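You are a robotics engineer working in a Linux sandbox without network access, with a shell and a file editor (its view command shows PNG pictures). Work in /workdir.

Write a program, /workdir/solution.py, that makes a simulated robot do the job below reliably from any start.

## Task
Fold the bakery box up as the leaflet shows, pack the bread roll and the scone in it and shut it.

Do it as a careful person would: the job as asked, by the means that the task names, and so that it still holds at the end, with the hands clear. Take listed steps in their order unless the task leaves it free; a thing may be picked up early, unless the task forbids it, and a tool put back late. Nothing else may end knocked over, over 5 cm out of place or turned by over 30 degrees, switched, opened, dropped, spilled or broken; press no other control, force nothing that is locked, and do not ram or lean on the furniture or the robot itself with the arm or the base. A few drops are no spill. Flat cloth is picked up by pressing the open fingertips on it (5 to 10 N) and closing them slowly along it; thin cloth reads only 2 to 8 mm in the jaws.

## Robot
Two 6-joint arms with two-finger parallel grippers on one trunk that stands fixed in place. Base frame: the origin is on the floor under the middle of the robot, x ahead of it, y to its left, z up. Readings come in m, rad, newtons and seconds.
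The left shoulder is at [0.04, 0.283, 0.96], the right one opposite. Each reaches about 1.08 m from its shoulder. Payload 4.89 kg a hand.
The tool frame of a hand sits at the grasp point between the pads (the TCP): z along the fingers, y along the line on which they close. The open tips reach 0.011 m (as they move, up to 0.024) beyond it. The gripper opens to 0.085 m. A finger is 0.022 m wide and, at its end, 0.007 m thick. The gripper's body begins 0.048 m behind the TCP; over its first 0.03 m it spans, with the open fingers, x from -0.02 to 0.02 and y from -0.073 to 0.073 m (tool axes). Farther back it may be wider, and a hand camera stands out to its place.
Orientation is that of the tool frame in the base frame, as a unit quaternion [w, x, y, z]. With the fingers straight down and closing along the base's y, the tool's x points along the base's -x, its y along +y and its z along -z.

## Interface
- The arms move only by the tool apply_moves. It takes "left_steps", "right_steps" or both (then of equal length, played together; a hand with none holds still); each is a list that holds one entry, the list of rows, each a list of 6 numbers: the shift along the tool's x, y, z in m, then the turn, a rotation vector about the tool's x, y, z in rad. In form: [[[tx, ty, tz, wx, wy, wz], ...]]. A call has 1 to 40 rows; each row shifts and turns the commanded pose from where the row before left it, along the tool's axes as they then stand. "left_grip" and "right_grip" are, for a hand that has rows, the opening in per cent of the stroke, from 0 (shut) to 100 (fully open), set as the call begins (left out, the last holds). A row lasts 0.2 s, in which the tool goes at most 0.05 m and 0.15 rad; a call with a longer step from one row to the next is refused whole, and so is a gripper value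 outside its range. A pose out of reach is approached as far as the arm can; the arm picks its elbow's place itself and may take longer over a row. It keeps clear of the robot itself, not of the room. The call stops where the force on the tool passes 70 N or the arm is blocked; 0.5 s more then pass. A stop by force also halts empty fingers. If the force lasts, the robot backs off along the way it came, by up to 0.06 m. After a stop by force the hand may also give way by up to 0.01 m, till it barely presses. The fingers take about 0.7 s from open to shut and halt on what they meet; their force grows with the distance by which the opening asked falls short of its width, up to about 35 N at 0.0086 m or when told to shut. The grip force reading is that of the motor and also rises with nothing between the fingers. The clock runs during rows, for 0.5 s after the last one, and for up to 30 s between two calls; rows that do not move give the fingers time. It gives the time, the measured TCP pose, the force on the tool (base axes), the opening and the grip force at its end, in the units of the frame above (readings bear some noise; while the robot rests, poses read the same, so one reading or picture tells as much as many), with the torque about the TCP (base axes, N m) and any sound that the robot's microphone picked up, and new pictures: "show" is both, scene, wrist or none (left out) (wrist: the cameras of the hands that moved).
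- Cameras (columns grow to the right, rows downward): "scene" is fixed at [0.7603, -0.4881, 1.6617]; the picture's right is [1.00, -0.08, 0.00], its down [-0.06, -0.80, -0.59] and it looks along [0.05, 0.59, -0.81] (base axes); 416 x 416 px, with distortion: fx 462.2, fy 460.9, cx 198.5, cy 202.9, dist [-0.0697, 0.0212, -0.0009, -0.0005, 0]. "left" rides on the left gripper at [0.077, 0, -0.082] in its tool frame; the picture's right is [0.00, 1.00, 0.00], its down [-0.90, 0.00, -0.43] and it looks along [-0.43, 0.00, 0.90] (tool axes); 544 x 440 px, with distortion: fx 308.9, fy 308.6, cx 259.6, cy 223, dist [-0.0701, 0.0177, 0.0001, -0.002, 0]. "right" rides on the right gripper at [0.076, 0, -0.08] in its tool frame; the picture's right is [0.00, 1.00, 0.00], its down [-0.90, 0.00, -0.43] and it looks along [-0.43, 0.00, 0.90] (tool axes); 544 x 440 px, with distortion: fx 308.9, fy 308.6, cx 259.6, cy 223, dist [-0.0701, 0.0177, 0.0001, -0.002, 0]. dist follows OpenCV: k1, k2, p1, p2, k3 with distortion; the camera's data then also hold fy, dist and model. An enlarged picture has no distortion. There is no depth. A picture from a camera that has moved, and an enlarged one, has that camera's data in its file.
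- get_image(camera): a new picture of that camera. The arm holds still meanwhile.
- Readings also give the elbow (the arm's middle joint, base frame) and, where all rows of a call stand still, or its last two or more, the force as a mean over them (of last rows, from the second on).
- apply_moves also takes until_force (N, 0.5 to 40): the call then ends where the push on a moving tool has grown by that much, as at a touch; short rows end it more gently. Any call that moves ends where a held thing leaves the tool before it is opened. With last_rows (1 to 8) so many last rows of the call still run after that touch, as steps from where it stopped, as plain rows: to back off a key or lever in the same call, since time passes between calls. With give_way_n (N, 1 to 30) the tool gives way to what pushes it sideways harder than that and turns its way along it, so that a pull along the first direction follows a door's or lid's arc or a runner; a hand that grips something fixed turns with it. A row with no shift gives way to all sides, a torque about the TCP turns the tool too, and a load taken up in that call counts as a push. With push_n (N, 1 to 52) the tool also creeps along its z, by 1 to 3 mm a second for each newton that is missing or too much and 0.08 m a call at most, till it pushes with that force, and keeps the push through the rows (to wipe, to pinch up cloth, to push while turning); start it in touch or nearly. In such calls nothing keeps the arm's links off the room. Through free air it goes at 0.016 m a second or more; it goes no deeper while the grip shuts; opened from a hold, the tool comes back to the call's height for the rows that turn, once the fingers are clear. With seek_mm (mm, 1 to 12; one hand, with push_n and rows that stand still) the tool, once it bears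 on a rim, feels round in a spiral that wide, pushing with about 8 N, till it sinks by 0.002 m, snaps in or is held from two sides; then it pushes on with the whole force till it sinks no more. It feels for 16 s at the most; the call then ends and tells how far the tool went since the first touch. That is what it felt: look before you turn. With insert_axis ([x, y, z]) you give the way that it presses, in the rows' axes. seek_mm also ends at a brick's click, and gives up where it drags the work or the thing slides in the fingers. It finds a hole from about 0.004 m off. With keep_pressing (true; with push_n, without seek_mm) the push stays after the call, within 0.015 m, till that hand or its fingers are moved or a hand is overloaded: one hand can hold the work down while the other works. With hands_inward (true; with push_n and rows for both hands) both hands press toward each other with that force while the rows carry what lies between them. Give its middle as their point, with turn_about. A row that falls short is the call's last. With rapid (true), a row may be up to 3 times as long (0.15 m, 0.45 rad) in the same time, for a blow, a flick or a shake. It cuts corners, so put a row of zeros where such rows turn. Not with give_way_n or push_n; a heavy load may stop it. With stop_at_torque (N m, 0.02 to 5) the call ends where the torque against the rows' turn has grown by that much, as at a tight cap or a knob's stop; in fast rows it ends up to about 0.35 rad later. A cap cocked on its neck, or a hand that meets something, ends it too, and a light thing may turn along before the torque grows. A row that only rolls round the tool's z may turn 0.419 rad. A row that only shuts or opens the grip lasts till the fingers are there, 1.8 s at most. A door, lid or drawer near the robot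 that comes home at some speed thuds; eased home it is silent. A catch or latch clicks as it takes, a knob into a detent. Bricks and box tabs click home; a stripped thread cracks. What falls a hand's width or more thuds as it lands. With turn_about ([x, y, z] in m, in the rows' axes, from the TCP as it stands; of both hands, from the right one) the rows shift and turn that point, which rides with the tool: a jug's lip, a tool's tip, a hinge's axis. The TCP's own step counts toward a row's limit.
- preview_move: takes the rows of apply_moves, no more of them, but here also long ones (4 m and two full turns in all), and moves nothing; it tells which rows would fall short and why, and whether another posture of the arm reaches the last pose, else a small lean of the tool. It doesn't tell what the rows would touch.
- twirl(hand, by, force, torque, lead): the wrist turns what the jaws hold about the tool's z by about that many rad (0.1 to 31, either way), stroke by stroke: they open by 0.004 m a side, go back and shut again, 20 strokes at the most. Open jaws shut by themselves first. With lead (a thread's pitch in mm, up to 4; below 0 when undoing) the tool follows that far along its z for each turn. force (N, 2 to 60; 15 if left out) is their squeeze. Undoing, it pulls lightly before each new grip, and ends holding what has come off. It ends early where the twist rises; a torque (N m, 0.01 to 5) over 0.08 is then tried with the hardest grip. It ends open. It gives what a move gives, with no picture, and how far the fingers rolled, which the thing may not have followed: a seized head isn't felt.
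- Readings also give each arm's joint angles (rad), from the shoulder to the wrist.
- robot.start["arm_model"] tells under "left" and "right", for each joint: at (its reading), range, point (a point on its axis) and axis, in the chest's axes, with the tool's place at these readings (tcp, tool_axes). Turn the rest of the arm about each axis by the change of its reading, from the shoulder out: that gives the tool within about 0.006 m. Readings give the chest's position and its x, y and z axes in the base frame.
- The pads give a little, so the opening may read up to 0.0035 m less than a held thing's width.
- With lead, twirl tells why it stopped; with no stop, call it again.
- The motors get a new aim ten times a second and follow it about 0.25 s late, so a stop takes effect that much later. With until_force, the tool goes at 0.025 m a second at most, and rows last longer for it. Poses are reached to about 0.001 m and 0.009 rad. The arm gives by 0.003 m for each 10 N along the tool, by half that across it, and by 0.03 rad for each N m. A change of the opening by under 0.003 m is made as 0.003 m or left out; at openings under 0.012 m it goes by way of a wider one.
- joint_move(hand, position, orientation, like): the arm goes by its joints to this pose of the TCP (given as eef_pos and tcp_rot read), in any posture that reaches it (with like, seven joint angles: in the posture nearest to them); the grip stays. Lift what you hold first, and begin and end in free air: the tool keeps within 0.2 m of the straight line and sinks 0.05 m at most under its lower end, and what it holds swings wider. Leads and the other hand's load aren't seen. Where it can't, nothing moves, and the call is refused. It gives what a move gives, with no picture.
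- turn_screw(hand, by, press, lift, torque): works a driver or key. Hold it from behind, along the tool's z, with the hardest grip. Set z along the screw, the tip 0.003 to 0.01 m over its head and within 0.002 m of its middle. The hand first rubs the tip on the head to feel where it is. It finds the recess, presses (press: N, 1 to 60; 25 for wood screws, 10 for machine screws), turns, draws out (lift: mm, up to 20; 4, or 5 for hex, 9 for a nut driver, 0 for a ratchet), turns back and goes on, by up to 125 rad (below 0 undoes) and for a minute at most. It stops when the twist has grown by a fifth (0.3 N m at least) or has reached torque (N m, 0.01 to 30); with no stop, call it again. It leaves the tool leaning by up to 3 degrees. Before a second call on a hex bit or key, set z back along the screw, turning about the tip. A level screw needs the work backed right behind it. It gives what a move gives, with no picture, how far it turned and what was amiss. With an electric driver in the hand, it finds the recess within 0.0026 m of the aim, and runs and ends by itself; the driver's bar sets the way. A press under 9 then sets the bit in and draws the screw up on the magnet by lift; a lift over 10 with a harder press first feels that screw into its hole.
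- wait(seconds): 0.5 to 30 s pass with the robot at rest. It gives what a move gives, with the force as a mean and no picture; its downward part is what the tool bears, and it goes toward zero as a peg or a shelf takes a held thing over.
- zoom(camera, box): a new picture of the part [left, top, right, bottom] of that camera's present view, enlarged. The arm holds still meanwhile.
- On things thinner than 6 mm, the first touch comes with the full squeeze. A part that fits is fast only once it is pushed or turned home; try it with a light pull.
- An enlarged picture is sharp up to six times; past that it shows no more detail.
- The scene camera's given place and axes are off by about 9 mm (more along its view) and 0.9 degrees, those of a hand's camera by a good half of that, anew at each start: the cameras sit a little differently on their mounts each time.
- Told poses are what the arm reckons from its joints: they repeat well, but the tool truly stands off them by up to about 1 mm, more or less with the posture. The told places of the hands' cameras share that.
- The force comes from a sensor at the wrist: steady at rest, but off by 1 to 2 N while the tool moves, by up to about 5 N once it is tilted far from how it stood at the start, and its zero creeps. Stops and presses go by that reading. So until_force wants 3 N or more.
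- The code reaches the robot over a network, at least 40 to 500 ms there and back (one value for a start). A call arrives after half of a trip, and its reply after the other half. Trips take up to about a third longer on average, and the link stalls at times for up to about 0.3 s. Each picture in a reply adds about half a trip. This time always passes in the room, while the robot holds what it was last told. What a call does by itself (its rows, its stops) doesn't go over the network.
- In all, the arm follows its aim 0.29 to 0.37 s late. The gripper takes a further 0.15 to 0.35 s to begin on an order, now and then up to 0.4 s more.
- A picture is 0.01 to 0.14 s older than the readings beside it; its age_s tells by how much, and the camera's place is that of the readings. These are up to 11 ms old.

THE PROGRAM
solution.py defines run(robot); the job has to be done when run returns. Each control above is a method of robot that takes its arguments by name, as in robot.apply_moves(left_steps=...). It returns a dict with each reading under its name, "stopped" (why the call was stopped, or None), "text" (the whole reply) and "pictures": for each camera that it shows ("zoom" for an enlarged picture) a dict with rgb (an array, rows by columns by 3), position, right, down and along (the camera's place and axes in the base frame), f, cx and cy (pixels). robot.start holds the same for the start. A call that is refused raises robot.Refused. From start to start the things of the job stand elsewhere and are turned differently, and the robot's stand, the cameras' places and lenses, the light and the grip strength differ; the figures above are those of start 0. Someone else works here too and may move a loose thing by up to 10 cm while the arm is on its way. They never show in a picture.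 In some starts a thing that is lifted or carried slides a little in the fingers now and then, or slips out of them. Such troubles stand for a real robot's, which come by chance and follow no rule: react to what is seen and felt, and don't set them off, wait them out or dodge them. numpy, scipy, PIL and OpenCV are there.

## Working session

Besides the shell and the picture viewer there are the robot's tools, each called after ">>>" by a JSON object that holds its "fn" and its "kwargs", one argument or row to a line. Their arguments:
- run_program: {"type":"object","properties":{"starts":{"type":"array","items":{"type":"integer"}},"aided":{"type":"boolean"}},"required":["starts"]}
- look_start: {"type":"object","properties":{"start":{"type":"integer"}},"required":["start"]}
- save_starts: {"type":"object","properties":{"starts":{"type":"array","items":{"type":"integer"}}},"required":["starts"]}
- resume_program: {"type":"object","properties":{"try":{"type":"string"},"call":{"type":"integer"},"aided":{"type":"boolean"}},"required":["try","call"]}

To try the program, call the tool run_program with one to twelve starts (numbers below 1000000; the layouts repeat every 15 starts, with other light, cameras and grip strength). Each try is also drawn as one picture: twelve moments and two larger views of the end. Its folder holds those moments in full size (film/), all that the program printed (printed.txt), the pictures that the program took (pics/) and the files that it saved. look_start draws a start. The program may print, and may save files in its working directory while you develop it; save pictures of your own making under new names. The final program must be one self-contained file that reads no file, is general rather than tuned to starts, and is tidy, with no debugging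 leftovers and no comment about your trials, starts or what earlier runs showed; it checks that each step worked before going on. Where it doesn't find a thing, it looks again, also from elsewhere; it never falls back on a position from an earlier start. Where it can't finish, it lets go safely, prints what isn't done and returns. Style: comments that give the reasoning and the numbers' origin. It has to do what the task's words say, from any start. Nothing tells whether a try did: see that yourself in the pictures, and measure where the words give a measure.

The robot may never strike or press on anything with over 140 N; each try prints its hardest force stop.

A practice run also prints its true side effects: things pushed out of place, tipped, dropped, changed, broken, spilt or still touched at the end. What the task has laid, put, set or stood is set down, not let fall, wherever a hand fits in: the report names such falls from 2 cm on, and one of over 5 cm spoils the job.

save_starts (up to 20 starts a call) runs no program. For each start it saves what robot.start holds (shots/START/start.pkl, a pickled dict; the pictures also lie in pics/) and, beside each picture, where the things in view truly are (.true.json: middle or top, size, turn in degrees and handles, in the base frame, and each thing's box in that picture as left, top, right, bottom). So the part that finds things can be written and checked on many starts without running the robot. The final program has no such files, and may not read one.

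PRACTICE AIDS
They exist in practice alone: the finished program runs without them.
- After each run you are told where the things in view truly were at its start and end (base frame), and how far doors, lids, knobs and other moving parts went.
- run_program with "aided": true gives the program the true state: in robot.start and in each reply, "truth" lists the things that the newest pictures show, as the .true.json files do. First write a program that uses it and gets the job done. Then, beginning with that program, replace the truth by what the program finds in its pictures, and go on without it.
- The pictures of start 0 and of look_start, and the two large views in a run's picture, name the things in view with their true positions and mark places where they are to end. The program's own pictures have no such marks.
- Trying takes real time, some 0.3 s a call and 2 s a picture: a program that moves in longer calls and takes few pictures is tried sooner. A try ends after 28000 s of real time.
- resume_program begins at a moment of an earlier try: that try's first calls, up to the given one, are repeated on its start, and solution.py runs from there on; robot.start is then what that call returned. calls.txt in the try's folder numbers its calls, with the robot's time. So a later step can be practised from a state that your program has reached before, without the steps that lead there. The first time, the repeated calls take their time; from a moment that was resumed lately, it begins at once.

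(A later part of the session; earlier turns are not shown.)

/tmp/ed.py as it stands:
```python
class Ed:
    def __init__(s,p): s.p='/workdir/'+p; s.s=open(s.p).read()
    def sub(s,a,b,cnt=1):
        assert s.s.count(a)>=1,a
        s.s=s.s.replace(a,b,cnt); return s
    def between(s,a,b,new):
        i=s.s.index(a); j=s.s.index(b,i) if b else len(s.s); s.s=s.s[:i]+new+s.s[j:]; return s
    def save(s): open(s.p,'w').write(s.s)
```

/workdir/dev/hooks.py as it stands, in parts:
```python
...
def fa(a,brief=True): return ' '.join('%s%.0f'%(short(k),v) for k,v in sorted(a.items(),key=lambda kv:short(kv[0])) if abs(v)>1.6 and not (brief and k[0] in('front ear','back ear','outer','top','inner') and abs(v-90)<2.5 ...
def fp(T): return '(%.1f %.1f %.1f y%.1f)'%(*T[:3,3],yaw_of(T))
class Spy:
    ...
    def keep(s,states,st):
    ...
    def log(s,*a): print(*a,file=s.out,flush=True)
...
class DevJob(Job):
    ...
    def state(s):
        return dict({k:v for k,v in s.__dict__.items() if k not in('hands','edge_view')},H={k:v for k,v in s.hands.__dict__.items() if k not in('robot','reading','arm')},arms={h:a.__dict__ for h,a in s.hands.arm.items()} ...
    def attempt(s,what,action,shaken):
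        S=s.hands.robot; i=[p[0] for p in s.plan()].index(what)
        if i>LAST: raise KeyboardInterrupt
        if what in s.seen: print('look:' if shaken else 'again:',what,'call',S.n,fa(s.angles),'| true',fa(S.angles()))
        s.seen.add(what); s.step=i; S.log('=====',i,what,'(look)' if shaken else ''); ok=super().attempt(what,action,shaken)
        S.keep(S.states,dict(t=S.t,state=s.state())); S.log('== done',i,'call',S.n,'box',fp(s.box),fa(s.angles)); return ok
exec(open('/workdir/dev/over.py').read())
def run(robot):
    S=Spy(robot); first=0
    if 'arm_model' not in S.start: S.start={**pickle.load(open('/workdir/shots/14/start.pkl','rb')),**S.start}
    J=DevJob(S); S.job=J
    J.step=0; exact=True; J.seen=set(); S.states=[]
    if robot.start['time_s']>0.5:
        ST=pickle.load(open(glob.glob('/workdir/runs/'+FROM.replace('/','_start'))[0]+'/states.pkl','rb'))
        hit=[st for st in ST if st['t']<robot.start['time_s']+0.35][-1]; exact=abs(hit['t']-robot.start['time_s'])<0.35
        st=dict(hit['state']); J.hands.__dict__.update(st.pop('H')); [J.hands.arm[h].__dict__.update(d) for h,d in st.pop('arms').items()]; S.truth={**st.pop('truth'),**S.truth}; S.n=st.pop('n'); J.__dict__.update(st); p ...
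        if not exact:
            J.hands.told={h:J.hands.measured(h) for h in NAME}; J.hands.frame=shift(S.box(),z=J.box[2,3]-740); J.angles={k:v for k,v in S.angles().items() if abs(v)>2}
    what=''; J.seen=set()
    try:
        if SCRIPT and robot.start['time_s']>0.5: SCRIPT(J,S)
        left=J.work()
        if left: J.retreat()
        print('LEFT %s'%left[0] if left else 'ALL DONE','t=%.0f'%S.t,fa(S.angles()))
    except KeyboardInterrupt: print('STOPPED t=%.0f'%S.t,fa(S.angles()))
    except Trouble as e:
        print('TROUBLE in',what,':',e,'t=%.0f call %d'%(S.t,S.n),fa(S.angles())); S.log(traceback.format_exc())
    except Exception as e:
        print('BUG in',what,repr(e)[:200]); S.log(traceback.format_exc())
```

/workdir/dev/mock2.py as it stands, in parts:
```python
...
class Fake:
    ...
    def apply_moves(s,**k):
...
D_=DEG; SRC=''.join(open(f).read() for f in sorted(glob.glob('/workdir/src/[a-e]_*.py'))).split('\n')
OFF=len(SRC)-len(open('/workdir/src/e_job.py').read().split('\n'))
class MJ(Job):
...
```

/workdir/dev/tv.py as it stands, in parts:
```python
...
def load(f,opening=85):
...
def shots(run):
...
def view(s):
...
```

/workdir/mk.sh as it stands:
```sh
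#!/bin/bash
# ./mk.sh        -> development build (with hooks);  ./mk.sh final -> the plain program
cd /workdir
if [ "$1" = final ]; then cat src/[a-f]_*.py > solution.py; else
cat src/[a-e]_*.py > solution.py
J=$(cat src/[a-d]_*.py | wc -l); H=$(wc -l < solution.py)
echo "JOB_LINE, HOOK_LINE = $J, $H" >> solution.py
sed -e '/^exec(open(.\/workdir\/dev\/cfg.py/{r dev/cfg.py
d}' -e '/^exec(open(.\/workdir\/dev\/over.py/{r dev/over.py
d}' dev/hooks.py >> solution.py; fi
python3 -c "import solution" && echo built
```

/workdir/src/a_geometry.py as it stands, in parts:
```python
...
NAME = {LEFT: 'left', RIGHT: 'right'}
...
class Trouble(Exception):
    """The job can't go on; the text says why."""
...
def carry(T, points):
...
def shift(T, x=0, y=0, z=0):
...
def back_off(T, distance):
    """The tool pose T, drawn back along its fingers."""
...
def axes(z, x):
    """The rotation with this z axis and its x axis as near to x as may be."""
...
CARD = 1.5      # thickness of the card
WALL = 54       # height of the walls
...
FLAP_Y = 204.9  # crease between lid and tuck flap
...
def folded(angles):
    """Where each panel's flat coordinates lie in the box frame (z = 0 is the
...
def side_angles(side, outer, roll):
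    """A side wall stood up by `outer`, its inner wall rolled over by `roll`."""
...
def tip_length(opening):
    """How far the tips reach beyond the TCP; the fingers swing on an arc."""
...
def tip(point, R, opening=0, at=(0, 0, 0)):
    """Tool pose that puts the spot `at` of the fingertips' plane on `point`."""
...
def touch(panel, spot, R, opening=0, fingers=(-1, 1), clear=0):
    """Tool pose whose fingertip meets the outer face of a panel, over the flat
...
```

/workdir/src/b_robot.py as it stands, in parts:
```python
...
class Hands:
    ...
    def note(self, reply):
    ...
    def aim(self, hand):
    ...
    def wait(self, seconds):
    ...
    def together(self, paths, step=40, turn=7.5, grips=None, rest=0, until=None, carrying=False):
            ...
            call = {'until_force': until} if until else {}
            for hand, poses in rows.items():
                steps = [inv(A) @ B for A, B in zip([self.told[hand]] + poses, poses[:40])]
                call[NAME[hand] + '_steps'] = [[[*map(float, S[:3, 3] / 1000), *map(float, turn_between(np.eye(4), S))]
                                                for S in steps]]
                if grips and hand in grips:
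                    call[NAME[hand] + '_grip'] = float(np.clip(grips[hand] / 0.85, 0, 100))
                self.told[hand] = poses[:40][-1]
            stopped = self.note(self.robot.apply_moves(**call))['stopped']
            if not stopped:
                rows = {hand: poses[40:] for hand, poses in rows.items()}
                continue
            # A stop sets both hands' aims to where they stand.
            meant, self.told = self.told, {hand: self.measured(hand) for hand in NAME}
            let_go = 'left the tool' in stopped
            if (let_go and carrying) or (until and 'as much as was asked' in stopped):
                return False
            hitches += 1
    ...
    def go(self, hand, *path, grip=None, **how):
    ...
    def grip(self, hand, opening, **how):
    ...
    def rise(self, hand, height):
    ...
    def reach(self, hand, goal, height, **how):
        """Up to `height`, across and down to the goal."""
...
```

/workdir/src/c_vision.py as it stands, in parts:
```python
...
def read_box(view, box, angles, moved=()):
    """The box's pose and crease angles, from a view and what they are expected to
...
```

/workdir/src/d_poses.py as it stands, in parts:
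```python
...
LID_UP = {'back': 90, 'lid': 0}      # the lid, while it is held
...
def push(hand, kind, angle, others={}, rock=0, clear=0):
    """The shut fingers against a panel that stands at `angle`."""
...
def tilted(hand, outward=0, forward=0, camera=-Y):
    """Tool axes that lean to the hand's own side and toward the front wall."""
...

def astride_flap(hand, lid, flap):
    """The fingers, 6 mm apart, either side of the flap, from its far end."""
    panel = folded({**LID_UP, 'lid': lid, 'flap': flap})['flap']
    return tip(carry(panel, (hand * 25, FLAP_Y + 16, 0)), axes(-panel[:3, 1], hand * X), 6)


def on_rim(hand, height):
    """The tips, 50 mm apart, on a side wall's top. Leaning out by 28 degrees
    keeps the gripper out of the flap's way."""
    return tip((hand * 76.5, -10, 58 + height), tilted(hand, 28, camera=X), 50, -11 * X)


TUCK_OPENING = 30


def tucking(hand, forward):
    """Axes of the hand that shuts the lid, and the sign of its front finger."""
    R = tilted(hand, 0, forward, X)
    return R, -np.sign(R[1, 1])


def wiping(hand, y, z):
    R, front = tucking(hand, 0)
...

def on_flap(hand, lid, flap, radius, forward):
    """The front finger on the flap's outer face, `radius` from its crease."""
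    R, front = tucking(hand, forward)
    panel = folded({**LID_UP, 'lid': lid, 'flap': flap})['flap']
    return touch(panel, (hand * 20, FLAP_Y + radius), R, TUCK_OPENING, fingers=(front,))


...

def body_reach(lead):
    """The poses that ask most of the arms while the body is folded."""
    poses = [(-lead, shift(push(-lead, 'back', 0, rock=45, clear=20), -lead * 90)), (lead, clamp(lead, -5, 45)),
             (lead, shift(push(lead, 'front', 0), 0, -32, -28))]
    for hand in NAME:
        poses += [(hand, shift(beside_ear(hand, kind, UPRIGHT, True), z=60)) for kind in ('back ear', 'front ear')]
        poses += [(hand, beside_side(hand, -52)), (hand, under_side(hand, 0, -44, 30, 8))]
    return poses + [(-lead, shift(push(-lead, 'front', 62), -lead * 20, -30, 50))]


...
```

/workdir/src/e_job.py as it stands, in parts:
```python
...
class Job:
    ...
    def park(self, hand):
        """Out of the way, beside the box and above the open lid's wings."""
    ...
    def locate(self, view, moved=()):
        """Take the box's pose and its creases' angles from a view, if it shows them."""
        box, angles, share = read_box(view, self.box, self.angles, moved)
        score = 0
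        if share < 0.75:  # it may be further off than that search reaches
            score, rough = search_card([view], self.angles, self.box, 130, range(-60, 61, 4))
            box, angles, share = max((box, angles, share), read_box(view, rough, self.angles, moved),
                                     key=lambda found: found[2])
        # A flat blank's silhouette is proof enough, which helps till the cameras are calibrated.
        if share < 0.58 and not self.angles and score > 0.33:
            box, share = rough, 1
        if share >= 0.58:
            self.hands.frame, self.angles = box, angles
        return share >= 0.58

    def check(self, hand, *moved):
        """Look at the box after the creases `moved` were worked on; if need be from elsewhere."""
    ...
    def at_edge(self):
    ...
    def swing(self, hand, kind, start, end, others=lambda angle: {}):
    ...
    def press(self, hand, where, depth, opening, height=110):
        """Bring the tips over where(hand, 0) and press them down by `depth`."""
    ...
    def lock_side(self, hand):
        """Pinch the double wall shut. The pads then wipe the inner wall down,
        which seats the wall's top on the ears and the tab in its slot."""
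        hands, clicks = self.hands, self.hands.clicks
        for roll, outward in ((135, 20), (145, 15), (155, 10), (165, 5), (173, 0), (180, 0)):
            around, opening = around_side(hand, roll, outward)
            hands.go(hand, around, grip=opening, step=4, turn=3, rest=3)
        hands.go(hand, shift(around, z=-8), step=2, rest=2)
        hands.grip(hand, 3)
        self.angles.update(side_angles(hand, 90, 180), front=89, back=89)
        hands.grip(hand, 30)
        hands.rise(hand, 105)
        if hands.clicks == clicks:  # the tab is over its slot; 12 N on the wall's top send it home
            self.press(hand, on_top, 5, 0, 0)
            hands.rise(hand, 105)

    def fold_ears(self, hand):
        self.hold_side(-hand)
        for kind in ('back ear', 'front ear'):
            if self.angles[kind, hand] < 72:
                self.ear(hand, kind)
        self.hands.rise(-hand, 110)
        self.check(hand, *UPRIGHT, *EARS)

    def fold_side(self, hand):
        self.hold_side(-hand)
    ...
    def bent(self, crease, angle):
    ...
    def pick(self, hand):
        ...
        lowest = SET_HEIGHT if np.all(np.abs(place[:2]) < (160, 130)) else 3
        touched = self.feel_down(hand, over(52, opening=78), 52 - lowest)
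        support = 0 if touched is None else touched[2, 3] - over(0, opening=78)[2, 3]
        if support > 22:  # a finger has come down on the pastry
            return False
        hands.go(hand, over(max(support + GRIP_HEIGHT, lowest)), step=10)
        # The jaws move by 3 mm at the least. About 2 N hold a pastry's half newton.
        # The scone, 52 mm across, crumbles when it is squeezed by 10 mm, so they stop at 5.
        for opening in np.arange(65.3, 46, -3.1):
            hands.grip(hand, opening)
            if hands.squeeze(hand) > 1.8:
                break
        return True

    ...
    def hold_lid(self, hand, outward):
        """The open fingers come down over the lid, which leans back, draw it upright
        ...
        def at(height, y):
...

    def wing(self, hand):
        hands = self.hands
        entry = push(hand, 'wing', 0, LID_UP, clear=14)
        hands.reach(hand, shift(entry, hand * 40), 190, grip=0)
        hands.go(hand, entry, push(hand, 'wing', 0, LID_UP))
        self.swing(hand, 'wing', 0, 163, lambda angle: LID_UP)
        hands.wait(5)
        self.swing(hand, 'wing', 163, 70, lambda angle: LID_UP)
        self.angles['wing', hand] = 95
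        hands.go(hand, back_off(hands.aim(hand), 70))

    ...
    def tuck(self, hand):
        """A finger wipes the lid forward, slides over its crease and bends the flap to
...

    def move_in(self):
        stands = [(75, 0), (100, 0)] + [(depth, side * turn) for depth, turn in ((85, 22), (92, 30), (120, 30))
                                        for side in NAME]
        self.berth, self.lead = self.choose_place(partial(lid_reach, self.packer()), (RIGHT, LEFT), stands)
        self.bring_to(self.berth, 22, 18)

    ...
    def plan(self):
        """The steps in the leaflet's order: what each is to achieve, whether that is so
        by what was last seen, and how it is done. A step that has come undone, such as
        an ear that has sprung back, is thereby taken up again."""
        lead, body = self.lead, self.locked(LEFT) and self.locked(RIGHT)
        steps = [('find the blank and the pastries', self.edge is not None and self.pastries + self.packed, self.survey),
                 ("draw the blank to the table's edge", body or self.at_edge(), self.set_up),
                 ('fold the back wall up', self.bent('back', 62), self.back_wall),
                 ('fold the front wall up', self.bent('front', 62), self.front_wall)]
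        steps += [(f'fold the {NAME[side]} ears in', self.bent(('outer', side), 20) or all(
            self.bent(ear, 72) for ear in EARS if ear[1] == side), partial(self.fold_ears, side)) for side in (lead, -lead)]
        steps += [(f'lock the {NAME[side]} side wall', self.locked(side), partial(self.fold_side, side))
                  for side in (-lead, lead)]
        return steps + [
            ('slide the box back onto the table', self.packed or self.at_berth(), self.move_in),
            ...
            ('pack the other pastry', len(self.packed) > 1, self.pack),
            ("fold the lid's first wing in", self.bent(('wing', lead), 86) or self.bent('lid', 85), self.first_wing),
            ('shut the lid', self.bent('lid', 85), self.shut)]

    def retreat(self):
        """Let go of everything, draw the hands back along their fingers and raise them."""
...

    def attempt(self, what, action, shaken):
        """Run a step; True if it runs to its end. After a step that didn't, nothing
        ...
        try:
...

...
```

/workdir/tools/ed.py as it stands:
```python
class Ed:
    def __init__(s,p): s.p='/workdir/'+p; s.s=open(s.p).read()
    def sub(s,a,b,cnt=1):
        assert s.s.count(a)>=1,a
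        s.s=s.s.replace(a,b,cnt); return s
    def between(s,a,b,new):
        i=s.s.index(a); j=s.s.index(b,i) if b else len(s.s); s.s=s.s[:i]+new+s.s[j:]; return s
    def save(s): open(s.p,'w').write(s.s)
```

```bash
cd /workdir && python3 - <<'E'
import pickle
s=pickle.load(open('/workdir/runs/043_start114/shots.pkl','rb'))
for x in s:
    if x['n']>270: print(x['n'],{k:v for k,v in x['truth']['bread roll'].items() if k not in('name','yaw','foot_top_z')})
print(x['truth'].keys())
E
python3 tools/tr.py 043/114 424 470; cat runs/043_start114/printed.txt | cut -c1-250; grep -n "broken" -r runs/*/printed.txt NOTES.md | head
```

```text
273 {'centre': [0.902, -0.337, 0.768], 'size': [0.057, 0.057, 0.036], 'tilt': 0}
276 {'centre': [0.902, -0.337, 0.768], 'size': [0.057, 0.057, 0.036], 'tilt': 0}
298 {'centre': [0.902, -0.335, 0.768], 'size': [0.057, 0.057, 0.036], 'tilt': 0}
301 {'centre': [0.902, -0.335, 0.768], 'size': [0.057, 0.057, 0.036], 'tilt': 0}
304 {'centre': [0.902, -0.335, 0.768], 'size': [0.057, 0.057, 0.036], 'tilt': 0}
327 {'centre': [0.749, -0.042, 0.76], 'size': [0.057, 0.057, 0.036], 'tilt': 0}
330 {'centre': [0.749, -0.042, 0.76], 'size': [0.057, 0.057, 0.036], 'tilt': 0}
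333 {'centre': [0.749, -0.042, 0.76], 'size': [0.057, 0.057, 0.036], 'tilt': 0}
357 {'centre': [0.749, -0.044, 0.76], 'size': [0.057, 0.057, 0.036], 'tilt': 0}
376 {'centre': [0.752, -0.044, 0.76], 'size': [0.057, 0.057, 0.036], 'tilt': 0}
415 {'centre': [0.747, -0.046, 0.76], 'size': [0.057, 0.057, 0.036], 'tilt': 0}
418 {'centre': [0.747, -0.046, 0.76], 'size': [0.057, 0.057, 0.036], 'tilt': 0}
457 {'centre': [0.747, -0.048, 0.76], 'size': [0.057, 0.057, 0.036], 'tilt': 0}
460 {'centre': [0.747, -0.048, 0.76], 'size': [0.057, 0.057, 0.036], 'tilt': 0}
499 {'centre': [0.747, -0.048, 0.76], 'size': [0.057, 0.057, 0.036], 'tilt': 0}
502 {'centre': [0.747, -0.048, 0.76], 'size': [0.057, 0.057, 0.036], 'tilt': 0}
541 {'centre': [0.747, -0.048, 0.76], 'size': [0.057, 0.057, 0.036], 'tilt': 0}
544 {'centre': [0.747, -0.048, 0.76], 'size': [0.057, 0.057, 0.036], 'tilt': 0}
583 {'centre': [0.748, -0.049, 0.76], 'size': [0.057, 0.057, 0.036], 'tilt': 0}
586 {'centre': [0.748, -0.049, 0.76], 'size': [0.057, 0.057, 0.036], 'tilt': 0}
dict_keys(['bakery box', 'bread roll', 'bakery box inside', 'scone', 'bakery box left front ear', 'bakery box left inner wall', 'bakery box left wall top', 'bakery box left outer wall', 'bakery box front wall', 'bakery box right front ear', 'bakery box left back ear', 'bakery box right inner wall', 'bakery box right wall top', 'bakery box right outer wall', 'bakery box back wall', 'bakery box right back ear', 'cooling board', 'bakery box lid', 'bakery box right lid wing', 'bakery box left lid wing', 'bakery box tuck flap'])
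424  shut:644>wing:583 L[-143 77 176] F-2,4,3 w0.0/11.5 |     
425  shut:644>wing:583 L[-144 77 113] F-2,4,3 |     
426  shut:644>wing:584 L[-103 63 113] F-2,3,3 |     
427  wing:585>swing:290 L[-45 33 113] F0,2,4 |     
428 wait shut:644>wing:586 |     
429  wing:587>swing:290 L[-92 26 113] F-1,3,3 |     
430  shut:644>wing:589 L[-149 10 152] F-1,3,3 |     
431  shut:645>hold_rim:597 L[-111 -9 83] F-1,2,2 w50.4/0.1 |     
432  shut:645>hold_rim:598 L[-86 -10 57] F-1,2,2 |     
433  shut:645>hold_rim:599 L[-86 -9 51] F-3,-1,15 |     
434  shut:646>flap:605 L[-86 -9 50] F-2,2,10 R[24 50 135] w6.0/0.1 | lid54 (1.9 1.6 y-0.2) 746 -47 760; 719 -100 760;  
435  shut:646>flap:606 R[25 51 171] |   746 -47 760; 719 -101 760;  
436  shut:646>flap:607 R[24 85 144] F-3,1,-3 | lid58    
437 wait shut:646>flap:608 |     
438  shut:646>flap:609 R[25 67 162] | lid55    
439  shut:646>flap:611 R[25 66 163] w30.0/0.0 |     
440  shut:646>flap:612 R[25 31 197] |     
441  shut:647>tuck:618 R[19 58 205] |     
442  shut:647>tuck:619 R[20 121 133] |     
443  shut:647>tuck:620 R[20 38 132] |     
444  shut:647>tuck:621 R[19 -22 118] |     
445  shut:647>tuck:622 R[20 -22 99] | flap54 lid68    
446  shut:647>tuck:624 R[19 -32 73] | lid86  747 -48 760; 719 -101 760;  
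447  shut:647>tuck:625 R[20 -39 58] F1,0,5 | flap51 lid87    
448  shut:647>tuck:627 R[20 -39 57] F1,1,8 | flap48    
449 wait shut:647>tuck:628 | flap46 lid88    
450  shut:647>tuck:630 R[19 -40 93] | flap47 lid62    
451  attempt:702>shut:648 L[-85 -9 93] F-1,2,1 |     
454  look_at_box:46>look:39 R[20 -40 196] | lid55    
  # locate False q0.43 err (-1.9 -1.6 0.4 y0.2) lid90/55 flap90/47 lt92/89 li87/90 rfe80/90 rbe85/90 rt99/93 ri90/86
  # locate True q0.65 err (-0.9 -0.6 0.4 y0.2) F96/91 lid46/55 flap89/47 lbe86/90 lt92/89 li87/90 rfe82/90 rbe86/90 rt99/93 ri90/86
461  shut:650>park:54 R[342 -186 239] |  (0.9 0.6 y-0.2)   
===== 12 shut the lid
462  shut:643>hold_lid:574 R[24 85 221] w80.4/0.1 |     
463  shut:643>hold_lid:575 R[24 75 171] |     
464  shut:643>hold_lid:576 R[24 42 134] w21.6/0.1 |     
465  shut:643>hold_lid:578 R[24 50 134] w0.0/18.3 |     
466  shut:644>wing:583 L[-143 78 177] F-1,4,2 w0.0/17.3 |     
467  shut:644>wing:583 L[-143 77 114] F-1,4,3 |     
468  shut:644>wing:584 L[-103 63 113] F-2,3,2 |     
469  wing:585>swing:290 L[-44 34 113] F0,2,3 |     
470 wait shut:644>wing:586 |     
again: fold the front wall up call 117 B84 F49 lbe-6 lfe-7 lid-17 rbe-6 rfe-8 | true B82 F86 lbe-7 lfe-5 lid-16 rbe-7 rfe-5
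Trouble at "pack one pastry": stopped in row 1 (right hand): the held thing left the tool; the commanded pose is now the measured one
look: pack one pastry call 294 B91 F90 lbe87 li85 lid-18 rbe86 | true B90 F89 lid-16
again: pack one pastry call 298 B91 F90 lbe87 li86 lid-18 rbe86 rfe79 rt98 | true B90 F89 lid-16
again: shut the lid call 419 B89 F93 flap89 lbe87 li87 lid47 lw95 rbe85 rfe80 rt99 rw94 | true B91 F91 flap47 lid55 lw94 ri86 rt93 rw93
again: shut the lid call 461 B90 F96 flap89 lbe86 li87 lid46 lw95 rbe86 rfe82 rt99 rw94 | true B91 F91 flap47 lid55 lw94 ri86 rt93 rw93
again: shut the lid call 503 B89 F98 flap89 lbe86 li87 lid48 lw95 rbe86 rfe82 rt99 rw94 | true B91 F91 flap47 lid55 lw94 ri86 rt93 rw93
again: shut the lid call 545 B89 F98 flap89 lbe86 li87 lid47 lw95 rbe87 rfe82 rt99 rw94 | true B91 F91 flap47 lid55 lw94 ri86 rt93 rw93
ALL DONE t=1621 B91 F91 flap49 lid55 lw94 ri86 rt93 rw93
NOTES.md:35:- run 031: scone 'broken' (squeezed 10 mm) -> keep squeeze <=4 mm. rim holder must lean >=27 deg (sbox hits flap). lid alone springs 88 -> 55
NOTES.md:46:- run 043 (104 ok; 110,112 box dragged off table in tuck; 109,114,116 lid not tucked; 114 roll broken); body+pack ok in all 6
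```

```bash
cd /workdir
python3 - <<'E'
import sys; sys.path.insert(0,'tools')
from ed import Ed
e=Ed('dev/hooks.py')
e.sub("        ST=pickle.load(open(glob.glob('/workdir/runs/'+FROM.replace","        FROM,SCRIPT=RESUMES[min(RESUMES,key=lambda t:abs(t-robot.start['time_s']))]\n        ST=pickle.load(open(glob.glob('/workdir/runs/'+FROM.replace")
e.sub("if SCRIPT and robot.start['time_s']>0.5: SCRIPT(J,S)","if robot.start['time_s']>0.5 and SCRIPT: SCRIPT(J,S)")
e.save()
E
grep -h "^280 \|^291 " runs/043_start114/calls.txt
cat > dev/cfg.py <<'E'
LAST=99
def stop(J,S): raise KeyboardInterrupt
def grips(J,S):
    H=J.hands; r=S.r
    for o in list(np.arange(65.3,46,-3.1)):
        t=S.t; rep=r.apply_moves(right_steps=[[[0]*6]],right_grip=float(o/.85)); out=[]
        for i in range(5):
            out.append('%.1f:%.1f/%.1f%s'%(rep['time_s']-t,rep['right_gripper_width']*1000,rep['right_finger_force'],'*' if rep.get('stopped') else '')); S.t=rep['time_s']
            if i<4: rep=r.wait(seconds=0.5)
        print('%.1f'%o,*out)
    raise KeyboardInterrupt
RESUMES={725:('043/114',grips),747:('043/114',stop)}
E
./mk.sh
```

```text
280 724.6 s apply_moves
291 747.2 s apply_moves
built
```

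>>> {"fn": "resume_program", "kwargs": {
  "try": "043_start114",
  "call": 280,
  "aided": true
}}

```text
start 114: the program ran to its end; ended at 778 s after 35 calls; force stops 0; side effects: baked roll is still touched; picture: runs/044_start114/film.png
truly, at the start (base frame, m): bakery box middle [0.795, -0.09, 0.741], turned -74.0 degrees; bread roll middle [0.902, -0.337, 0.768], turned -68.0 degrees; bakery box inside top [0.799, -0.089, 0.742], turned -74.0 degrees; scone middle [0.937, -0.426, 0.768], turned -68.0 degrees; bakery box left front ear middle [0.694, -0.015, 0.741], turned to -0.0 degrees (shut 90.0, open 0.0); bakery box left inner wall middle [0.749, 0.069, 0.741], turned to -0.0 degrees (shut 90.0, open 0.0); bakery box left wall top middle [0.757, 0.042, 0.741], turned to -0.0 degrees (shut 90.0, open 0.0); bakery box left outer wall middle [0.765, 0.014, 0.741], turned to -0.0 degrees (shut 90.0, open 0.0); bakery box front wall middle [0.721, -0.112, 0.741], turned to 0.0 degrees (shut 90.0, open 0.0); bakery box right front ear middle [0.75, -0.208, 0.741], turned to -0.0 degrees (shut 90.0, open 0.0); bakery box left back ear middle [0.84, 0.028, 0.741], turned to 0.0 degrees (shut 90.0, open 0.0); bakery box right inner wall middle [0.842, -0.249, 0.741], turned to -0.0 degrees (shut 90.0, open 0.0); bakery box right wall top middle [0.834, -0.222, 0.741], turned to -0.0 degrees (shut 90.0, open 0.0); bakery box right outer wall middle [0.826, -0.194, 0.741], turned to -0.0 degrees (shut 90.0, open 0.0); bakery box back wall middle [0.87, -0.068, 0.741], turned to -0.0 degrees (shut 90.0, open 0.0)
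truly, at the end (base frame, m): bakery box middle [0.727, -0.069, 0.741], turned -92.0 degrees; bread roll middle [0.902, -0.335, 0.768], turned -68.0 degrees; bakery box inside top [0.731, -0.069, 0.742], turned -92.0 degrees; scone middle [0.937, -0.426, 0.768], turned -68.0 degrees; cooling board middle [0.919, -0.382, 0.745], turned -158.0 degrees; bakery box right lid wing middle [0.789, -0.164, 0.844], turned to 0.0 degrees (shut 90.0, open 0.0); bakery box right back ear middle [0.753, -0.149, 0.767], turned to 89.4 degrees (shut 90.0, open 0.0); bakery box right outer wall middle [0.723, -0.15, 0.768], turned to 89.5 degrees (shut 90.0, open 0.0); bakery box right wall top middle [0.724, -0.148, 0.795], turned to 91.4 degrees (shut 90.0, open 0.0); bakery box right inner wall middle [0.724, -0.145, 0.769], turned to 87.9 degrees (shut 90.0, open 0.0); bakery box right front ear middle [0.694, -0.147, 0.767], turned to 89.4 degrees (shut 90.0, open 0.0); bakery box back wall middle [0.778, -0.071, 0.768], turned to 89.5 degrees (shut 90.0, open 0.0); bakery box lid middle [0.792, -0.072, 0.843], turned to -16.0 degrees (shut 90.0, open 0.0); bakery box tuck flap middle [0.813, -0.073, 0.913], turned to -0.0 degrees (shut 90.0, open 0.0); bakery box front wall middle [0.675, -0.067, 0.768], turned to 89.4 degrees (shut 90.0, open 0.0); bakery box left wall top middle [0.73, 0.009, 0.795], turned to 89.1 degrees (shut 90.0, open 0.0)
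truly, parts that move: bakery box left front ear turns from 90 (shut) to 0 (open) degrees: -0 at the start, -17.2 to 153.3 on the way, 89.4 at the end; bakery box left inner wall turns from 90 (shut) to 0 (open) degrees: -0 at the start, -0 to 92.6 on the way, 90.2 at the end; bakery box left wall top turns from 90 (shut) to 0 (open) degrees: -0 at the start, -0 to 101.2 on the way, 89.1 at the end; bakery box left outer wall turns from 90 (shut) to 0 (open) degrees: -0 at the start, -0 to 90.4 on the way, 89.5 at the end; bakery box front wall turns from 90 (shut) to 0 (open) degrees: 0 at the start, -0.4 to 145.3 on the way, 89.4 at the end; bakery box right front ear turns from 90 (shut) to 0 (open) degrees: -0 at the start, -17.2 to 155.3 on the way, 89.4 at the end; bakery box left back ear turns from 90 (shut) to 0 (open) degrees: 0 at the start, -18.1 to 147.9 on the way, 89.4 at the end; bakery box right inner wall turns from 90 (shut) to 0 (open) degrees: -0 at the start, -0 to 94.6 on the way, 87.9 at the end
resumed False
65.3 1.6:65.2/0.1 3.0:65.2/0.0 4.4:65.2/0.1 5.9:65.2/0.0 7.2:65.2/0.0
62.2 1.9:62.0/0.2 3.3:62.0/0.1 4.8:62.0/0.0 6.2:62.0/0.0 7.6:62.0/0.1
59.1 1.8:59.2/0.0 3.3:59.2/0.0 4.7:59.2/0.0 6.1:59.2/0.1 7.5:59.2/0.0
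56.0 1.8:56.0/0.0 3.2:56.0/0.1 4.6:56.0/0.1 6.1:56.0/0.0 7.5:56.0/0.1
52.9 1.9:52.8/0.7 3.2:52.8/1.0 4.6:52.8/1.4 6.0:52.8/0.7 7.4:52.8/1.2
49.8 2.2:59.6/0.0* 3.6:50.4/1.7 5.0:50.4/1.6 6.6:50.4/1.6 8.0:50.4/2.0
46.7 2.2:56.8/0.0* 3.5:48.0/3.6 4.9:48.0/3.1 6.3:48.0/3.2 7.7:48.0/3.7
STOPPED t=778 B90 F89 lid-16
```

>>> {"fn": "resume_program", "kwargs": {
  "try": "043_start114",
  "call": 291,
  "aided": true
}}

```text
start 114: the program ran to its end; ended at 747 s after 0 calls; force stops 0; side effects: none; picture: runs/045_start114/film.png
truly, at the start (base frame, m): bakery box middle [0.795, -0.09, 0.741], turned -74.0 degrees; bread roll middle [0.902, -0.337, 0.768], turned -68.0 degrees; bakery box inside top [0.799, -0.089, 0.742], turned -74.0 degrees; scone middle [0.937, -0.426, 0.768], turned -68.0 degrees; bakery box left front ear middle [0.694, -0.015, 0.741], turned to -0.0 degrees (shut 90.0, open 0.0); bakery box left inner wall middle [0.749, 0.069, 0.741], turned to -0.0 degrees (shut 90.0, open 0.0); bakery box left wall top middle [0.757, 0.042, 0.741], turned to -0.0 degrees (shut 90.0, open 0.0); bakery box left outer wall middle [0.765, 0.014, 0.741], turned to -0.0 degrees (shut 90.0, open 0.0); bakery box front wall middle [0.721, -0.112, 0.741], turned to 0.0 degrees (shut 90.0, open 0.0); bakery box right front ear middle [0.75, -0.208, 0.741], turned to -0.0 degrees (shut 90.0, open 0.0); bakery box left back ear middle [0.84, 0.028, 0.741], turned to 0.0 degrees (shut 90.0, open 0.0); bakery box right inner wall middle [0.842, -0.249, 0.741], turned to -0.0 degrees (shut 90.0, open 0.0); bakery box right wall top middle [0.834, -0.222, 0.741], turned to -0.0 degrees (shut 90.0, open 0.0); bakery box right outer wall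 middle [0.826, -0.194, 0.741], turned to -0.0 degrees (shut 90.0, open 0.0); bakery box back wall middle [0.87, -0.068, 0.741], turned to -0.0 degrees (shut 90.0, open 0.0)
truly, at the end (base frame, m): bakery box middle [0.727, -0.069, 0.741], turned -92.0 degrees; bread roll middle [0.902, -0.335, 0.768], turned -67.0 degrees; bakery box inside top [0.731, -0.069, 0.742], turned -92.0 degrees; scone middle [0.937, -0.426, 0.768], turned -68.0 degrees; cooling board middle [0.919, -0.382, 0.745], turned -158.0 degrees; bakery box right lid wing middle [0.789, -0.164, 0.844], turned to 0.0 degrees (shut 90.0, open 0.0); bakery box right wall top middle [0.724, -0.148, 0.795], turned to 91.4 degrees (shut 90.0, open 0.0); bakery box right inner wall middle [0.724, -0.145, 0.769], turned to 87.9 degrees (shut 90.0, open 0.0); bakery box back wall middle [0.778, -0.071, 0.768], turned to 89.5 degrees (shut 90.0, open 0.0); bakery box lid middle [0.792, -0.072, 0.843], turned to -16.0 degrees (shut 90.0, open 0.0); bakery box tuck flap middle [0.813, -0.073, 0.913], turned to -0.0 degrees (shut 90.0, open 0.0); bakery box front wall middle [0.675, -0.067, 0.768], turned to 89.4 degrees (shut 90.0, open 0.0); bakery box left wall top middle [0.73, 0.009, 0.795], turned to 89.1 degrees (shut 90.0, open 0.0); bakery box left front ear middle [0.701, 0.011, 0.767], turned to 89.4 degrees (shut 90.0, open 0.0); bakery box left lid wing middle [0.796, 0.02, 0.844], turned to 1.3 degrees (shut 90.0, open 0.0); bakery box left outer wall middle [0.73, 0.012, 0.768], turned to 89.5 degrees (shut 90.0, open 0.0)
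truly, parts that move: bakery box left front ear turns from 90 (shut) to 0 (open) degrees: -0 at the start, -0 to 89.4 on the way, 89.4 at the end; bakery box left inner wall turns from 90 (shut) to 0 (open) degrees: -0 at the start, -0 to -0 on the way, -0 at the end; bakery box left wall top turns from 90 (shut) to 0 (open) degrees: -0 at the start, -0 to 89.1 on the way, 89.1 at the end; bakery box left outer wall turns from 90 (shut) to 0 (open) degrees: -0 at the start, -0 to 89.5 on the way, 89.5 at the end; bakery box front wall turns from 90 (shut) to 0 (open) degrees: 0 at the start, 0 to 89.4 on the way, 89.4 at the end; bakery box right front ear turns from 90 (shut) to 0 (open) degrees: -0 at the start, -0 to -0 on the way, -0 at the end; bakery box left back ear turns from 90 (shut) to 0 (open) degrees: 0 at the start, 0 to 0 on the way, 0 at the end; bakery box right inner wall turns from 90 (shut) to 0 (open) degrees: -0 at the start, -0 to 87.9 on the way, 87.9 at the end
resumed False
STOPPED t=747 B90 F89 lid-16
```

```bash
cd /workdir
python3 - <<'E'
import sys; sys.path.insert(0,'tools')
from ed import Ed
e=Ed('src/b_robot.py')
e.sub("""            stopped = self.note(self.robot.apply_moves(**call))['stopped']
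""","""            stopped, grips = self.note(self.robot.apply_moves(**call))['stopped'], None
""")
e.save()

e=Ed('src/d_poses.py')
e.between("def astride_flap","def tucking",'''def astride_flap(hand, lid, flap):
    """The fingers, 6 mm apart, either side of the flap, from its far end."""
    panel = folded({**LID_UP, 'lid': lid, 'flap': flap})['flap']
    return tip(carry(panel, (hand * 25, FLAP_Y + 16, 0)), axes(-panel[:3, 1], hand * X), 6)


def on_rim(hand, height, overlap):
    """The tips, 50 mm apart, on a side wall's top, reaching `overlap` over its outer
    edge. Leaning out by 28 degrees keeps the gripper out of the flap's way."""
    return tip((hand * 81.45, -10, CARD + WALL + height), tilted(hand, 28, camera=X), 50, (overlap - 11) * X)


def before_flap(hand, lid, flap):
    """The side of the shut fingers against the flap's far edge, 18 mm above their tips."""
    edge = carry(folded({**LID_UP, 'lid': lid, 'flap': flap})['flap'], (hand * 20, FLAP_Y + 48, 0))
    return tip(edge - 18 * Z, tilted(hand, camera=X), 0, tilted(hand, camera=X)[1] * 9)


TUCK_OPENING = 28


''')
e.between("def on_flap","def body_reach",'''def on_flap(hand, lid, flap, forward, clear=0):
    """The front finger on the flap's outer face, 27 mm from its crease."""
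    R, front = tucking(hand, forward)
    panel = folded({**LID_UP, 'lid': lid, 'flap': flap})['flap']
    return touch(panel, (hand * 20, FLAP_Y + 27), R, TUCK_OPENING, (front,), clear)


def on_lid(hand, lid, forward):
    """The back finger on the lid, 26 mm from the flap's crease."""
    R, front = tucking(hand, forward)
    spot = carry(folded({**LID_UP, 'lid': lid})['lid'], (hand * 20, FLAP_Y - 26, -CARD / 2))
    return tip(spot, R, TUCK_OPENING, -front * TUCK_OPENING / 2 * Y)


''')
e.save()
E
cat > /tmp/g1.py <<'E'
exec(''.join(open('/workdir/src/'+f).read() for f in ('a_geometry.py','b_robot.py','c_vision.py','d_poses.py')))
np.set_printoptions(precision=1,suppress=True)
def tips(T,w=TUCK_OPENING):
    R,front=tucking(1,0); e=tip_length(w)
    return [carry(T,(0,s*front*(w/2+o),e-u))[1:] for s,o,u in((1,0,0),(1,7,0),(1,13,6),(-1,0,0))]
for n,T in [('wipe',wiping(1,-15,126)),('of46',on_flap(1,46,60,-8)),('of50',on_flap(1,50,120,20)),('ol50',on_lid(1,50,20)),('ol68',on_lid(1,68,38)),('70',on_lid(1,70,28)),('74',on_lid(1,74,16)),('81',on_lid(1,81,5)),('90',on_lid(1,90,-4))]: print(n,*tips(T))
print(before_flap(1,55,50), before_flap(-1,55,50)); print(carry(on_rim(1,0,5.5),tip_length(50)*Z))
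for lid in (50,55,61,68):
  for f in (101,107,111,120): print(lid,f,carry(folded({**LID_UP,'lid':lid,'flap':f})['flap'],(0,252.7,0))[1:],end='; ')
  print()
E
python3 /tmp/g1.py
```

```text
wipe [-11.5 126. ] [-18.5 126. ] [-24.5 132. ] [ 16.5 126. ]
of46 [-43.9 118.3] [-50.8 119.3] [-55.9 126.1] [-16.1 114.4]
of50 [-30.6  94.3] [-37.2  91.9] [-44.8  95.5] [ -4.3 103.8]
ol50 [-31.4  93.3] [-37.9  90.9] [-45.6  94.5] [ -5.1 102.9]
ol68 [-39.2  66. ] [-44.7  61.6] [-53.1  62.7] [-17.1  83.2]
70 [-42.8  67.7] [-49.   64.4] [-57.1  66.8] [-18.1  80.8]
74 [-46.6  68.2] [-53.4  66.3] [-60.8  70.4] [-19.7  75.9]
81 [-49.7  64.7] [-56.6  64.1] [-63.1  69.5] [-21.8  67.1]
90 [-50.7  57.6] [-57.7  58. ] [-63.3  64.4] [-22.8  55.6]
[[  1.    0.   -0.   20. ]
 [  0.   -1.    0.  -86.1]
 [  0.   -0.   -1.  105.9]
 [  0.    0.    0.    1. ]] [[ -1.    0.    0.  -20. ]
 [  0.    1.    0.  -86.1]
 [  0.    0.   -1.  105.9]
 [  0.    0.    0.    1. ]]
[ 86.3 -10.   52.9]
50 101 [-48.6  77.2]; 50 107 [-44.1  75. ]; 50 111 [-41.   73.8]; 50 120 [-33.8  71.9]; 
55 101 [-50.2  68.4]; 55 107 [-45.5  66.6]; 55 111 [-42.3  65.7]; 55 120 [-34.9  64.5]; 
61 101 [-51.1  57.8]; 61 107 [-46.2  56.5]; 61 111 [-42.9  55.9]; 61 120 [-35.5  55.4]; 
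68 101 [-50.7  45.3]; 68 107 [-45.7  44.6]; 68 111 [-42.4  44.4]; 68 120 [-34.9  44.9]; 
```

```bash
cd /workdir && python3 - <<'E'
import sys; sys.path.insert(0,'tools')
from ed import Ed
e=Ed('src/d_poses.py')
e.between("def before_flap","def body_reach",'''def before_flap(hand, lid, flap):
    """The side of the shut fingers against the flap's far edge, 18 mm above their tips."""
    edge = carry(folded({**LID_UP, 'lid': lid, 'flap': flap})['flap'], (hand * 20, FLAP_Y + 48, 0))
    return tip(edge - (0, 13, 18), tilted(hand, camera=X))


TUCK_OPENING = 46  # so wide that the back finger stays off the lid while the front one bends the flap


def tucking(hand, forward):
    """Axes of the hand that shuts the lid, and the sign of its front finger."""
    R = tilted(hand, 0, forward, X)
    return R, -np.sign(R[1, 1])


def wiping(hand, y, z):
    R, front = tucking(hand, 0)
    return tip((hand * 20, y, z), R, TUCK_OPENING, front * (TUCK_OPENING / 2 + 3.5) * Y)


def on_flap(hand, lid, flap):
    """The front finger on the flap's outer face, 27 mm from its crease."""
    R, front = tucking(hand, max(3, lid - 54))
    panel = folded({**LID_UP, 'lid': lid, 'flap': flap})['flap']
    return touch(panel, (hand * 20, FLAP_Y + 27), R, TUCK_OPENING, fingers=(front,))


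def on_lid(hand, lid, inset, forward):
    """The back finger on the lid, `inset` from the flap's crease."""
    R, front = tucking(hand, forward)
    spot = carry(folded({**LID_UP, 'lid': lid})['lid'], (hand * 20, FLAP_Y - inset, -CARD / 2))
    return tip(spot, R, TUCK_OPENING, -front * TUCK_OPENING / 2 * Y)


''')
e.save()

e=Ed('src/e_job.py')
e.between("    def wing(self, hand):","    def move_in(self):",'''    def fold_wing(self, hand):
        hands = self.hands
        self.park(hand)
        self.hold_lid(-hand, 25 if hand == self.lead else 0)
        entry = push(hand, 'wing', 0, LID_UP, clear=14)
        hands.reach(hand, shift(entry, hand * 40), 190, grip=0)
        hands.go(hand, entry, push(hand, 'wing', 0, LID_UP))
        self.swing(hand, 'wing', 0, 163, lambda angle: LID_UP)
        hands.wait(5)
        self.swing(hand, 'wing', 163, 70, lambda angle: LID_UP)
        self.angles['wing', hand] = 95
        hands.go(hand, back_off(hands.aim(hand), 70))
        hands.grip(-hand, 40)
        self.angles.update(lid=-11)
        hands.go(-hand, shift(hands.aim(-hand), z=80), step=25)
        self.check(-hand, 'lid', ('wing', hand))

    def hold_rim(self, hand, overlap):
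        """Hold the box down by a side wall, with about 15 N."""
        self.hands.reach(hand, shift(on_rim(hand, 30, overlap), hand * 25), 0, grip=50)
        self.hands.go(hand, on_rim(hand, 4, overlap), step=15)
        self.hands.go(hand, on_rim(hand, -9, overlap), step=4, rest=1)
        self.assure_hold(hand)

    def assure_hold(self, hand):
        """A hand that presses stands about 6 mm short of its aim."""
        if self.hands.at(hand)[2, 3] < self.hands.aim(hand)[2, 3] + 3:
            raise Trouble(f'the {NAME[hand]} hand has no hold on the box')

    def fold_flap(self):
        """The hand that holds the lid slides up onto the flap and turns it over. It is left
        at about 55 degrees: its spring against the front wall is what will keep the lid shut."""
        hands, hand = self.hands, self.lead
        self.park(-hand)
        self.hold_lid(hand, 0)
        self.hold_rim(-hand, 10)
        hands.grip(hand, 6)
        hands.go(hand, astride_flap(hand, 0, 0), step=15)
        hands.go(hand, *[astride_flap(hand, -30 * t, 112 * t) for t in np.linspace(0, 1, 15)], rest=1)
        hands.wait(4)
        self.angles.update(flap=55, lid=-11)
        # Turning the fingers back with the flap would lift the box, so they open wide instead.
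        hands.go(hand, back_off(hands.aim(hand), 12), grip=80, step=4, rest=3)
        hands.go(hand, back_off(hands.aim(hand), 50))
        hands.go(-hand, on_rim(-hand, 40, 10), step=10)
        self.check(hand, 'lid', 'flap')

    def reopen(self, hand):
        """After a tuck that has missed, the lid stays half shut and has lost the spring
        that the next tuck bends the flap against. Bending it backward restores that."""
        hands, flap = self.hands, self.angles['flap']
        start = shift(before_flap(hand, self.angles['lid'], flap), y=-20)
        hands.reach(hand, shift(start, z=60), 220, grip=0)
        self.hold_rim(-hand, 5.5)
        hands.go(hand, start)
        hands.go(hand, *[before_flap(hand, lid, flap) for lid in np.linspace(self.angles['lid'], -40, 16)], step=10)
        hands.wait(12)
        hands.go(hand, *[before_flap(hand, lid, flap) for lid in np.linspace(-40, 30, 8)], step=15)
        self.angles.update(lid=10)
        hands.go(hand, shift(hands.aim(hand), 0, -15, 60))
        hands.go(-hand, on_rim(-hand, 40, 5.5), step=10)
        self.check(hand, 'lid', 'flap')

    def tuck(self, hand):
        """The front finger wipes the lid forward, slides over its crease and bends the flap
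        till it points into the box. Pad and arm give, so 120 degrees asked are 111 got, at
        which the flap passes 7 mm inside the front wall. The back finger then takes over."""
        hands = self.hands
        hands.reach(hand, wiping(hand, 102, 215), 215, grip=TUCK_OPENING)
        self.hold_rim(-hand, 5.5)
        hands.go(hand, wiping(hand, 102, 132))
        for path in ([wiping(hand, 60, 134)], [wiping(hand, 20, 132)], [wiping(hand, -15, 126)], [on_flap(hand, 46, 60)]):
            hands.go(hand, *path, step=10)
            self.assure_hold(-hand)
        hands.go(hand, *[on_flap(hand, 46 + 4 * t, 60 + 60 * t) for t in np.linspace(0, 1, 8)], step=8)
        hands.go(hand, *[on_flap(hand, lid, 120) for lid in np.linspace(50, 59, 3)], step=8)
        hands.go(hand, *[on_flap(hand, lid, 120) for lid in np.linspace(62, 68, 3)], step=8)
        hands.go(hand, on_lid(hand, 70, 48, 12), on_lid(hand, 75, 43, 6), step=6)

    def shut(self):
        hands, hand = self.hands, self.lead
        if self.bent('lid', 68):  # the flap is in, or the lid wouldn't stay there
            hands.reach(hand, on_lid(hand, 65, 43, 6), 215, grip=TUCK_OPENING)
        else:
            if self.bent('lid', 30):
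                self.reopen(hand)
            self.tuck(hand)
        hands.go(hand, on_lid(hand, 82, 35, 2), on_lid(hand, 90, 28, -1), step=6, rest=1)
        # The longer the lid's crease is held, the less it springs.
        hands.go(hand, shift(hands.aim(hand), z=-3), rest=1)
        hands.wait(12)
        self.angles.update(lid=90, flap=90)
        hands.go(hand, shift(hands.aim(hand), z=40), step=5, rest=3)
        hands.rise(-hand, 110)
        self.check(hand, 'lid', 'flap')
        self.park(hand)

''')
e.between("""            ("fold the lid's first wing in",""","    def retreat(self):",'''            *[(f"fold the lid's {NAME[side]} wing in", self.bent(('wing', side), 86) or self.bent('flap', 33),
               partial(self.fold_wing, side)) for side in (lead, -lead)],
            ('fold the tuck flap in', self.bent('flap', 33), self.fold_flap),
            ('shut the lid', self.bent('lid', 85) and self.bent('flap', 75), self.shut)]

''')
e.sub("""("draw the blank to the table's edge", body or self.at_edge(), self.set_up),""","""("draw the blank to the table's edge", body or self.berth is not None or self.at_edge(), self.set_up),""")
e.between("    def attempt(self","",'''    def attempt(self, what, action):
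        """Run a step; True if it runs to its end."""
        try:
            action()
            return True
        except Exception as trouble:  # whatever has gone wrong, the hands are to let go
            print(f'Trouble at "{what}": {trouble}')
            self.retreat()
            return False

    def take_stock(self):
        if self.edge is not None:
            self.check(self.lead, *self.angles)

    def work(self):
        """Take up the first step that isn't done, till there is none or one has had
        its six tries. Returns what is left to do."""
        def to_do():
            return [(what, action) for what, done, action in self.plan() if not done]

        tries, left = Counter(), to_do()
        while left and tries[left[0][0]] < 6:
            what, action = left[0]
            tries[what] += 1
            # After a step that broke off, nothing about the box is known till it has been seen.
            if not any(self.attempt(what, action) for action in (action, self.take_stock, self.take_stock)):
                break
            left = to_do()
        return [what for what, _ in left]
''')
# side lock
e.between("        hands.go(hand, shift(around, z=-8), step=2, rest=2)","    def fold_ears",'''        hands.go(hand, shift(around, z=-8), step=2, rest=2)
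        self.angles.update(side_angles(hand, 90, 180), front=89, back=89)
        # The tab scrapes over the floor and may stall short of its slot, where friction alone
        # keeps the wall up for a while. Only the click tells that it is home.
        for _ in range(4):
            hands.grip(hand, 3)
            hands.grip(hand, 30)
            hands.rise(hand, 105)
            if hands.clicks == clicks:
                self.press(hand, on_top, 5, 0, 0)
                hands.rise(hand, 105)
            if hands.clicks > clicks:
                break
            hands.grip(hand, 30)
            hands.go(hand, around, step=15)
        hands.rise(hand, 105)

''')
e.sub("""        for opening in np.arange(65.3, 46, -3.1):
            hands.grip(hand, opening)
""","""        for opening in np.arange(65.3, 46, -3.1):
            hands.grip(hand, opening, carrying=True)
            hands.wait(0.5)  # on a thing that they touch, the jaws may open a little and close anew
""")
e.sub("""        box, angles, share = read_box(view, self.box, self.angles, moved)
        score = 0
""","""        guesses = [self.angles]
        if 'lid' in moved and self.bent('lid', 70):  # a lid whose flap has missed springs back to 55 degrees
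            guesses.append({**self.angles, 'lid': 55, 'flap': 50})
        box, angles, share = max((read_box(view, self.box, guess, moved) for guess in guesses), key=lambda found: found[2])
        score = 0
""")
e.save()

e=Ed('dev/hooks.py')
e.between("    def attempt(s,what,action,shaken):","exec(open('/workdir/dev/over.py')",'''    def attempt(s,what,action):
        S=s.hands.robot; i=[p[0] for p in s.plan()].index(what) if what in [p[0] for p in s.plan()] else -1; shaken=action==s.take_stock
        if i>LAST: raise KeyboardInterrupt
        if what in s.seen: print('look:' if shaken else 'again:',what,'call',S.n,fa(s.angles),'| true',fa(S.angles()))
        def logged():
            try: action()
            except (Trouble,S.Refused): raise
            except Exception: S.log(traceback.format_exc()); print('BUG'); raise
        s.seen.add(what); s.step=i; S.log('=====',i,what,'(look)' if shaken else ''); ok=super().attempt(what,logged)
        S.keep(S.states,dict(t=S.t,state=s.state())); S.log('== done',i,'call',S.n,'box',fp(s.box),fa(s.angles)); return ok
''')
e.save()
E
cat > /tmp/t8.py <<'E'
exec(open('/workdir/dev/tv.py').read())
for run in ('043/104','043/109','043/114','043/116','041/105'):
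    for s in shots(run):
        if s['angles'].get('lid',0)>70 and s['true_box'] is not None and s['n']<470:
            v=view(s); o=[]
            for g in (s['angles'],{**s['angles'],'lid':55,'flap':50}):
                b,a,q=read_box(v,s['box'],g,('lid','flap')); o.append('lid%.0f flap%.0f q%.2f'%(a['lid'],a['flap'],q))
            print(run,s['n'],'true %.0f %.0f'%(s['true_angles']['lid'],s['true_angles']['flap']),*o,sep=' | ')
# sprung sides
for run in ('043/104','043/109','043/110','043/112','043/114','043/116'):
    o=[]
    for s in shots(run):
        if s['step']>=8 and 'check' in s['stack'] and s['angles'].get('lid',0)<70:
            b,a,q=read_box(view(s),s['box'],s['angles'],('lid',('outer',1),('outer',-1))); o.append('%.0f,%.0f(%.2f)'%(a['outer',-1],a['outer',1],q))
    print(run,*o)
E
python3 /tmp/t8.py
```

```text
043/104 | 355 | true 92 88 | lid89 flap64 q0.95 | lid107 flap55 q0.76
043/109 | 352 | true 54 52 | lid8 flap90 q0.41 | lid56 flap52 q0.32
043/114 | 415 | true 55 47 | lid55 flap46 q0.73 | lid56 flap46 q0.73
043/114 | 418 | true 55 47 | lid47 flap37 q0.78 | lid57 flap45 q0.79
043/114 | 457 | true 55 47 | lid88 flap89 q0.46 | lid56 flap46 q0.73
043/114 | 460 | true 55 47 | lid46 flap38 q0.79 | lid58 flap45 q0.79
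043/116 | 354 | true 54 55 | lid93 flap90 q0.26 | lid58 flap35 q0.17
041/105 | 370 | true 90 89 | lid89 flap84 q1.00 | lid103 flap50 q0.66
043/104 91,89(0.84) 91,90(0.85) 91,89(0.82) 90,89(0.78)
043/109 89,89(0.88) 89,89(0.87) 88,90(0.87) 88,91(0.91)
043/110 89,89(0.92) 90,89(0.93) 88,90(0.89) 91,27(0.87)
043/112 89,89(0.90) 90,89(0.92) 89,89(0.91) 104,90(0.85) 95,92(0.32) 97,74(0.35) 98,93(0.42)
043/114 89,90(0.89) 90,89(0.90) 89,91(0.89) 89,91(0.90) 90,90(0.88)
043/116 89,90(0.85) 89,90(0.91) 90,89(0.92) 91,102(0.85)
```

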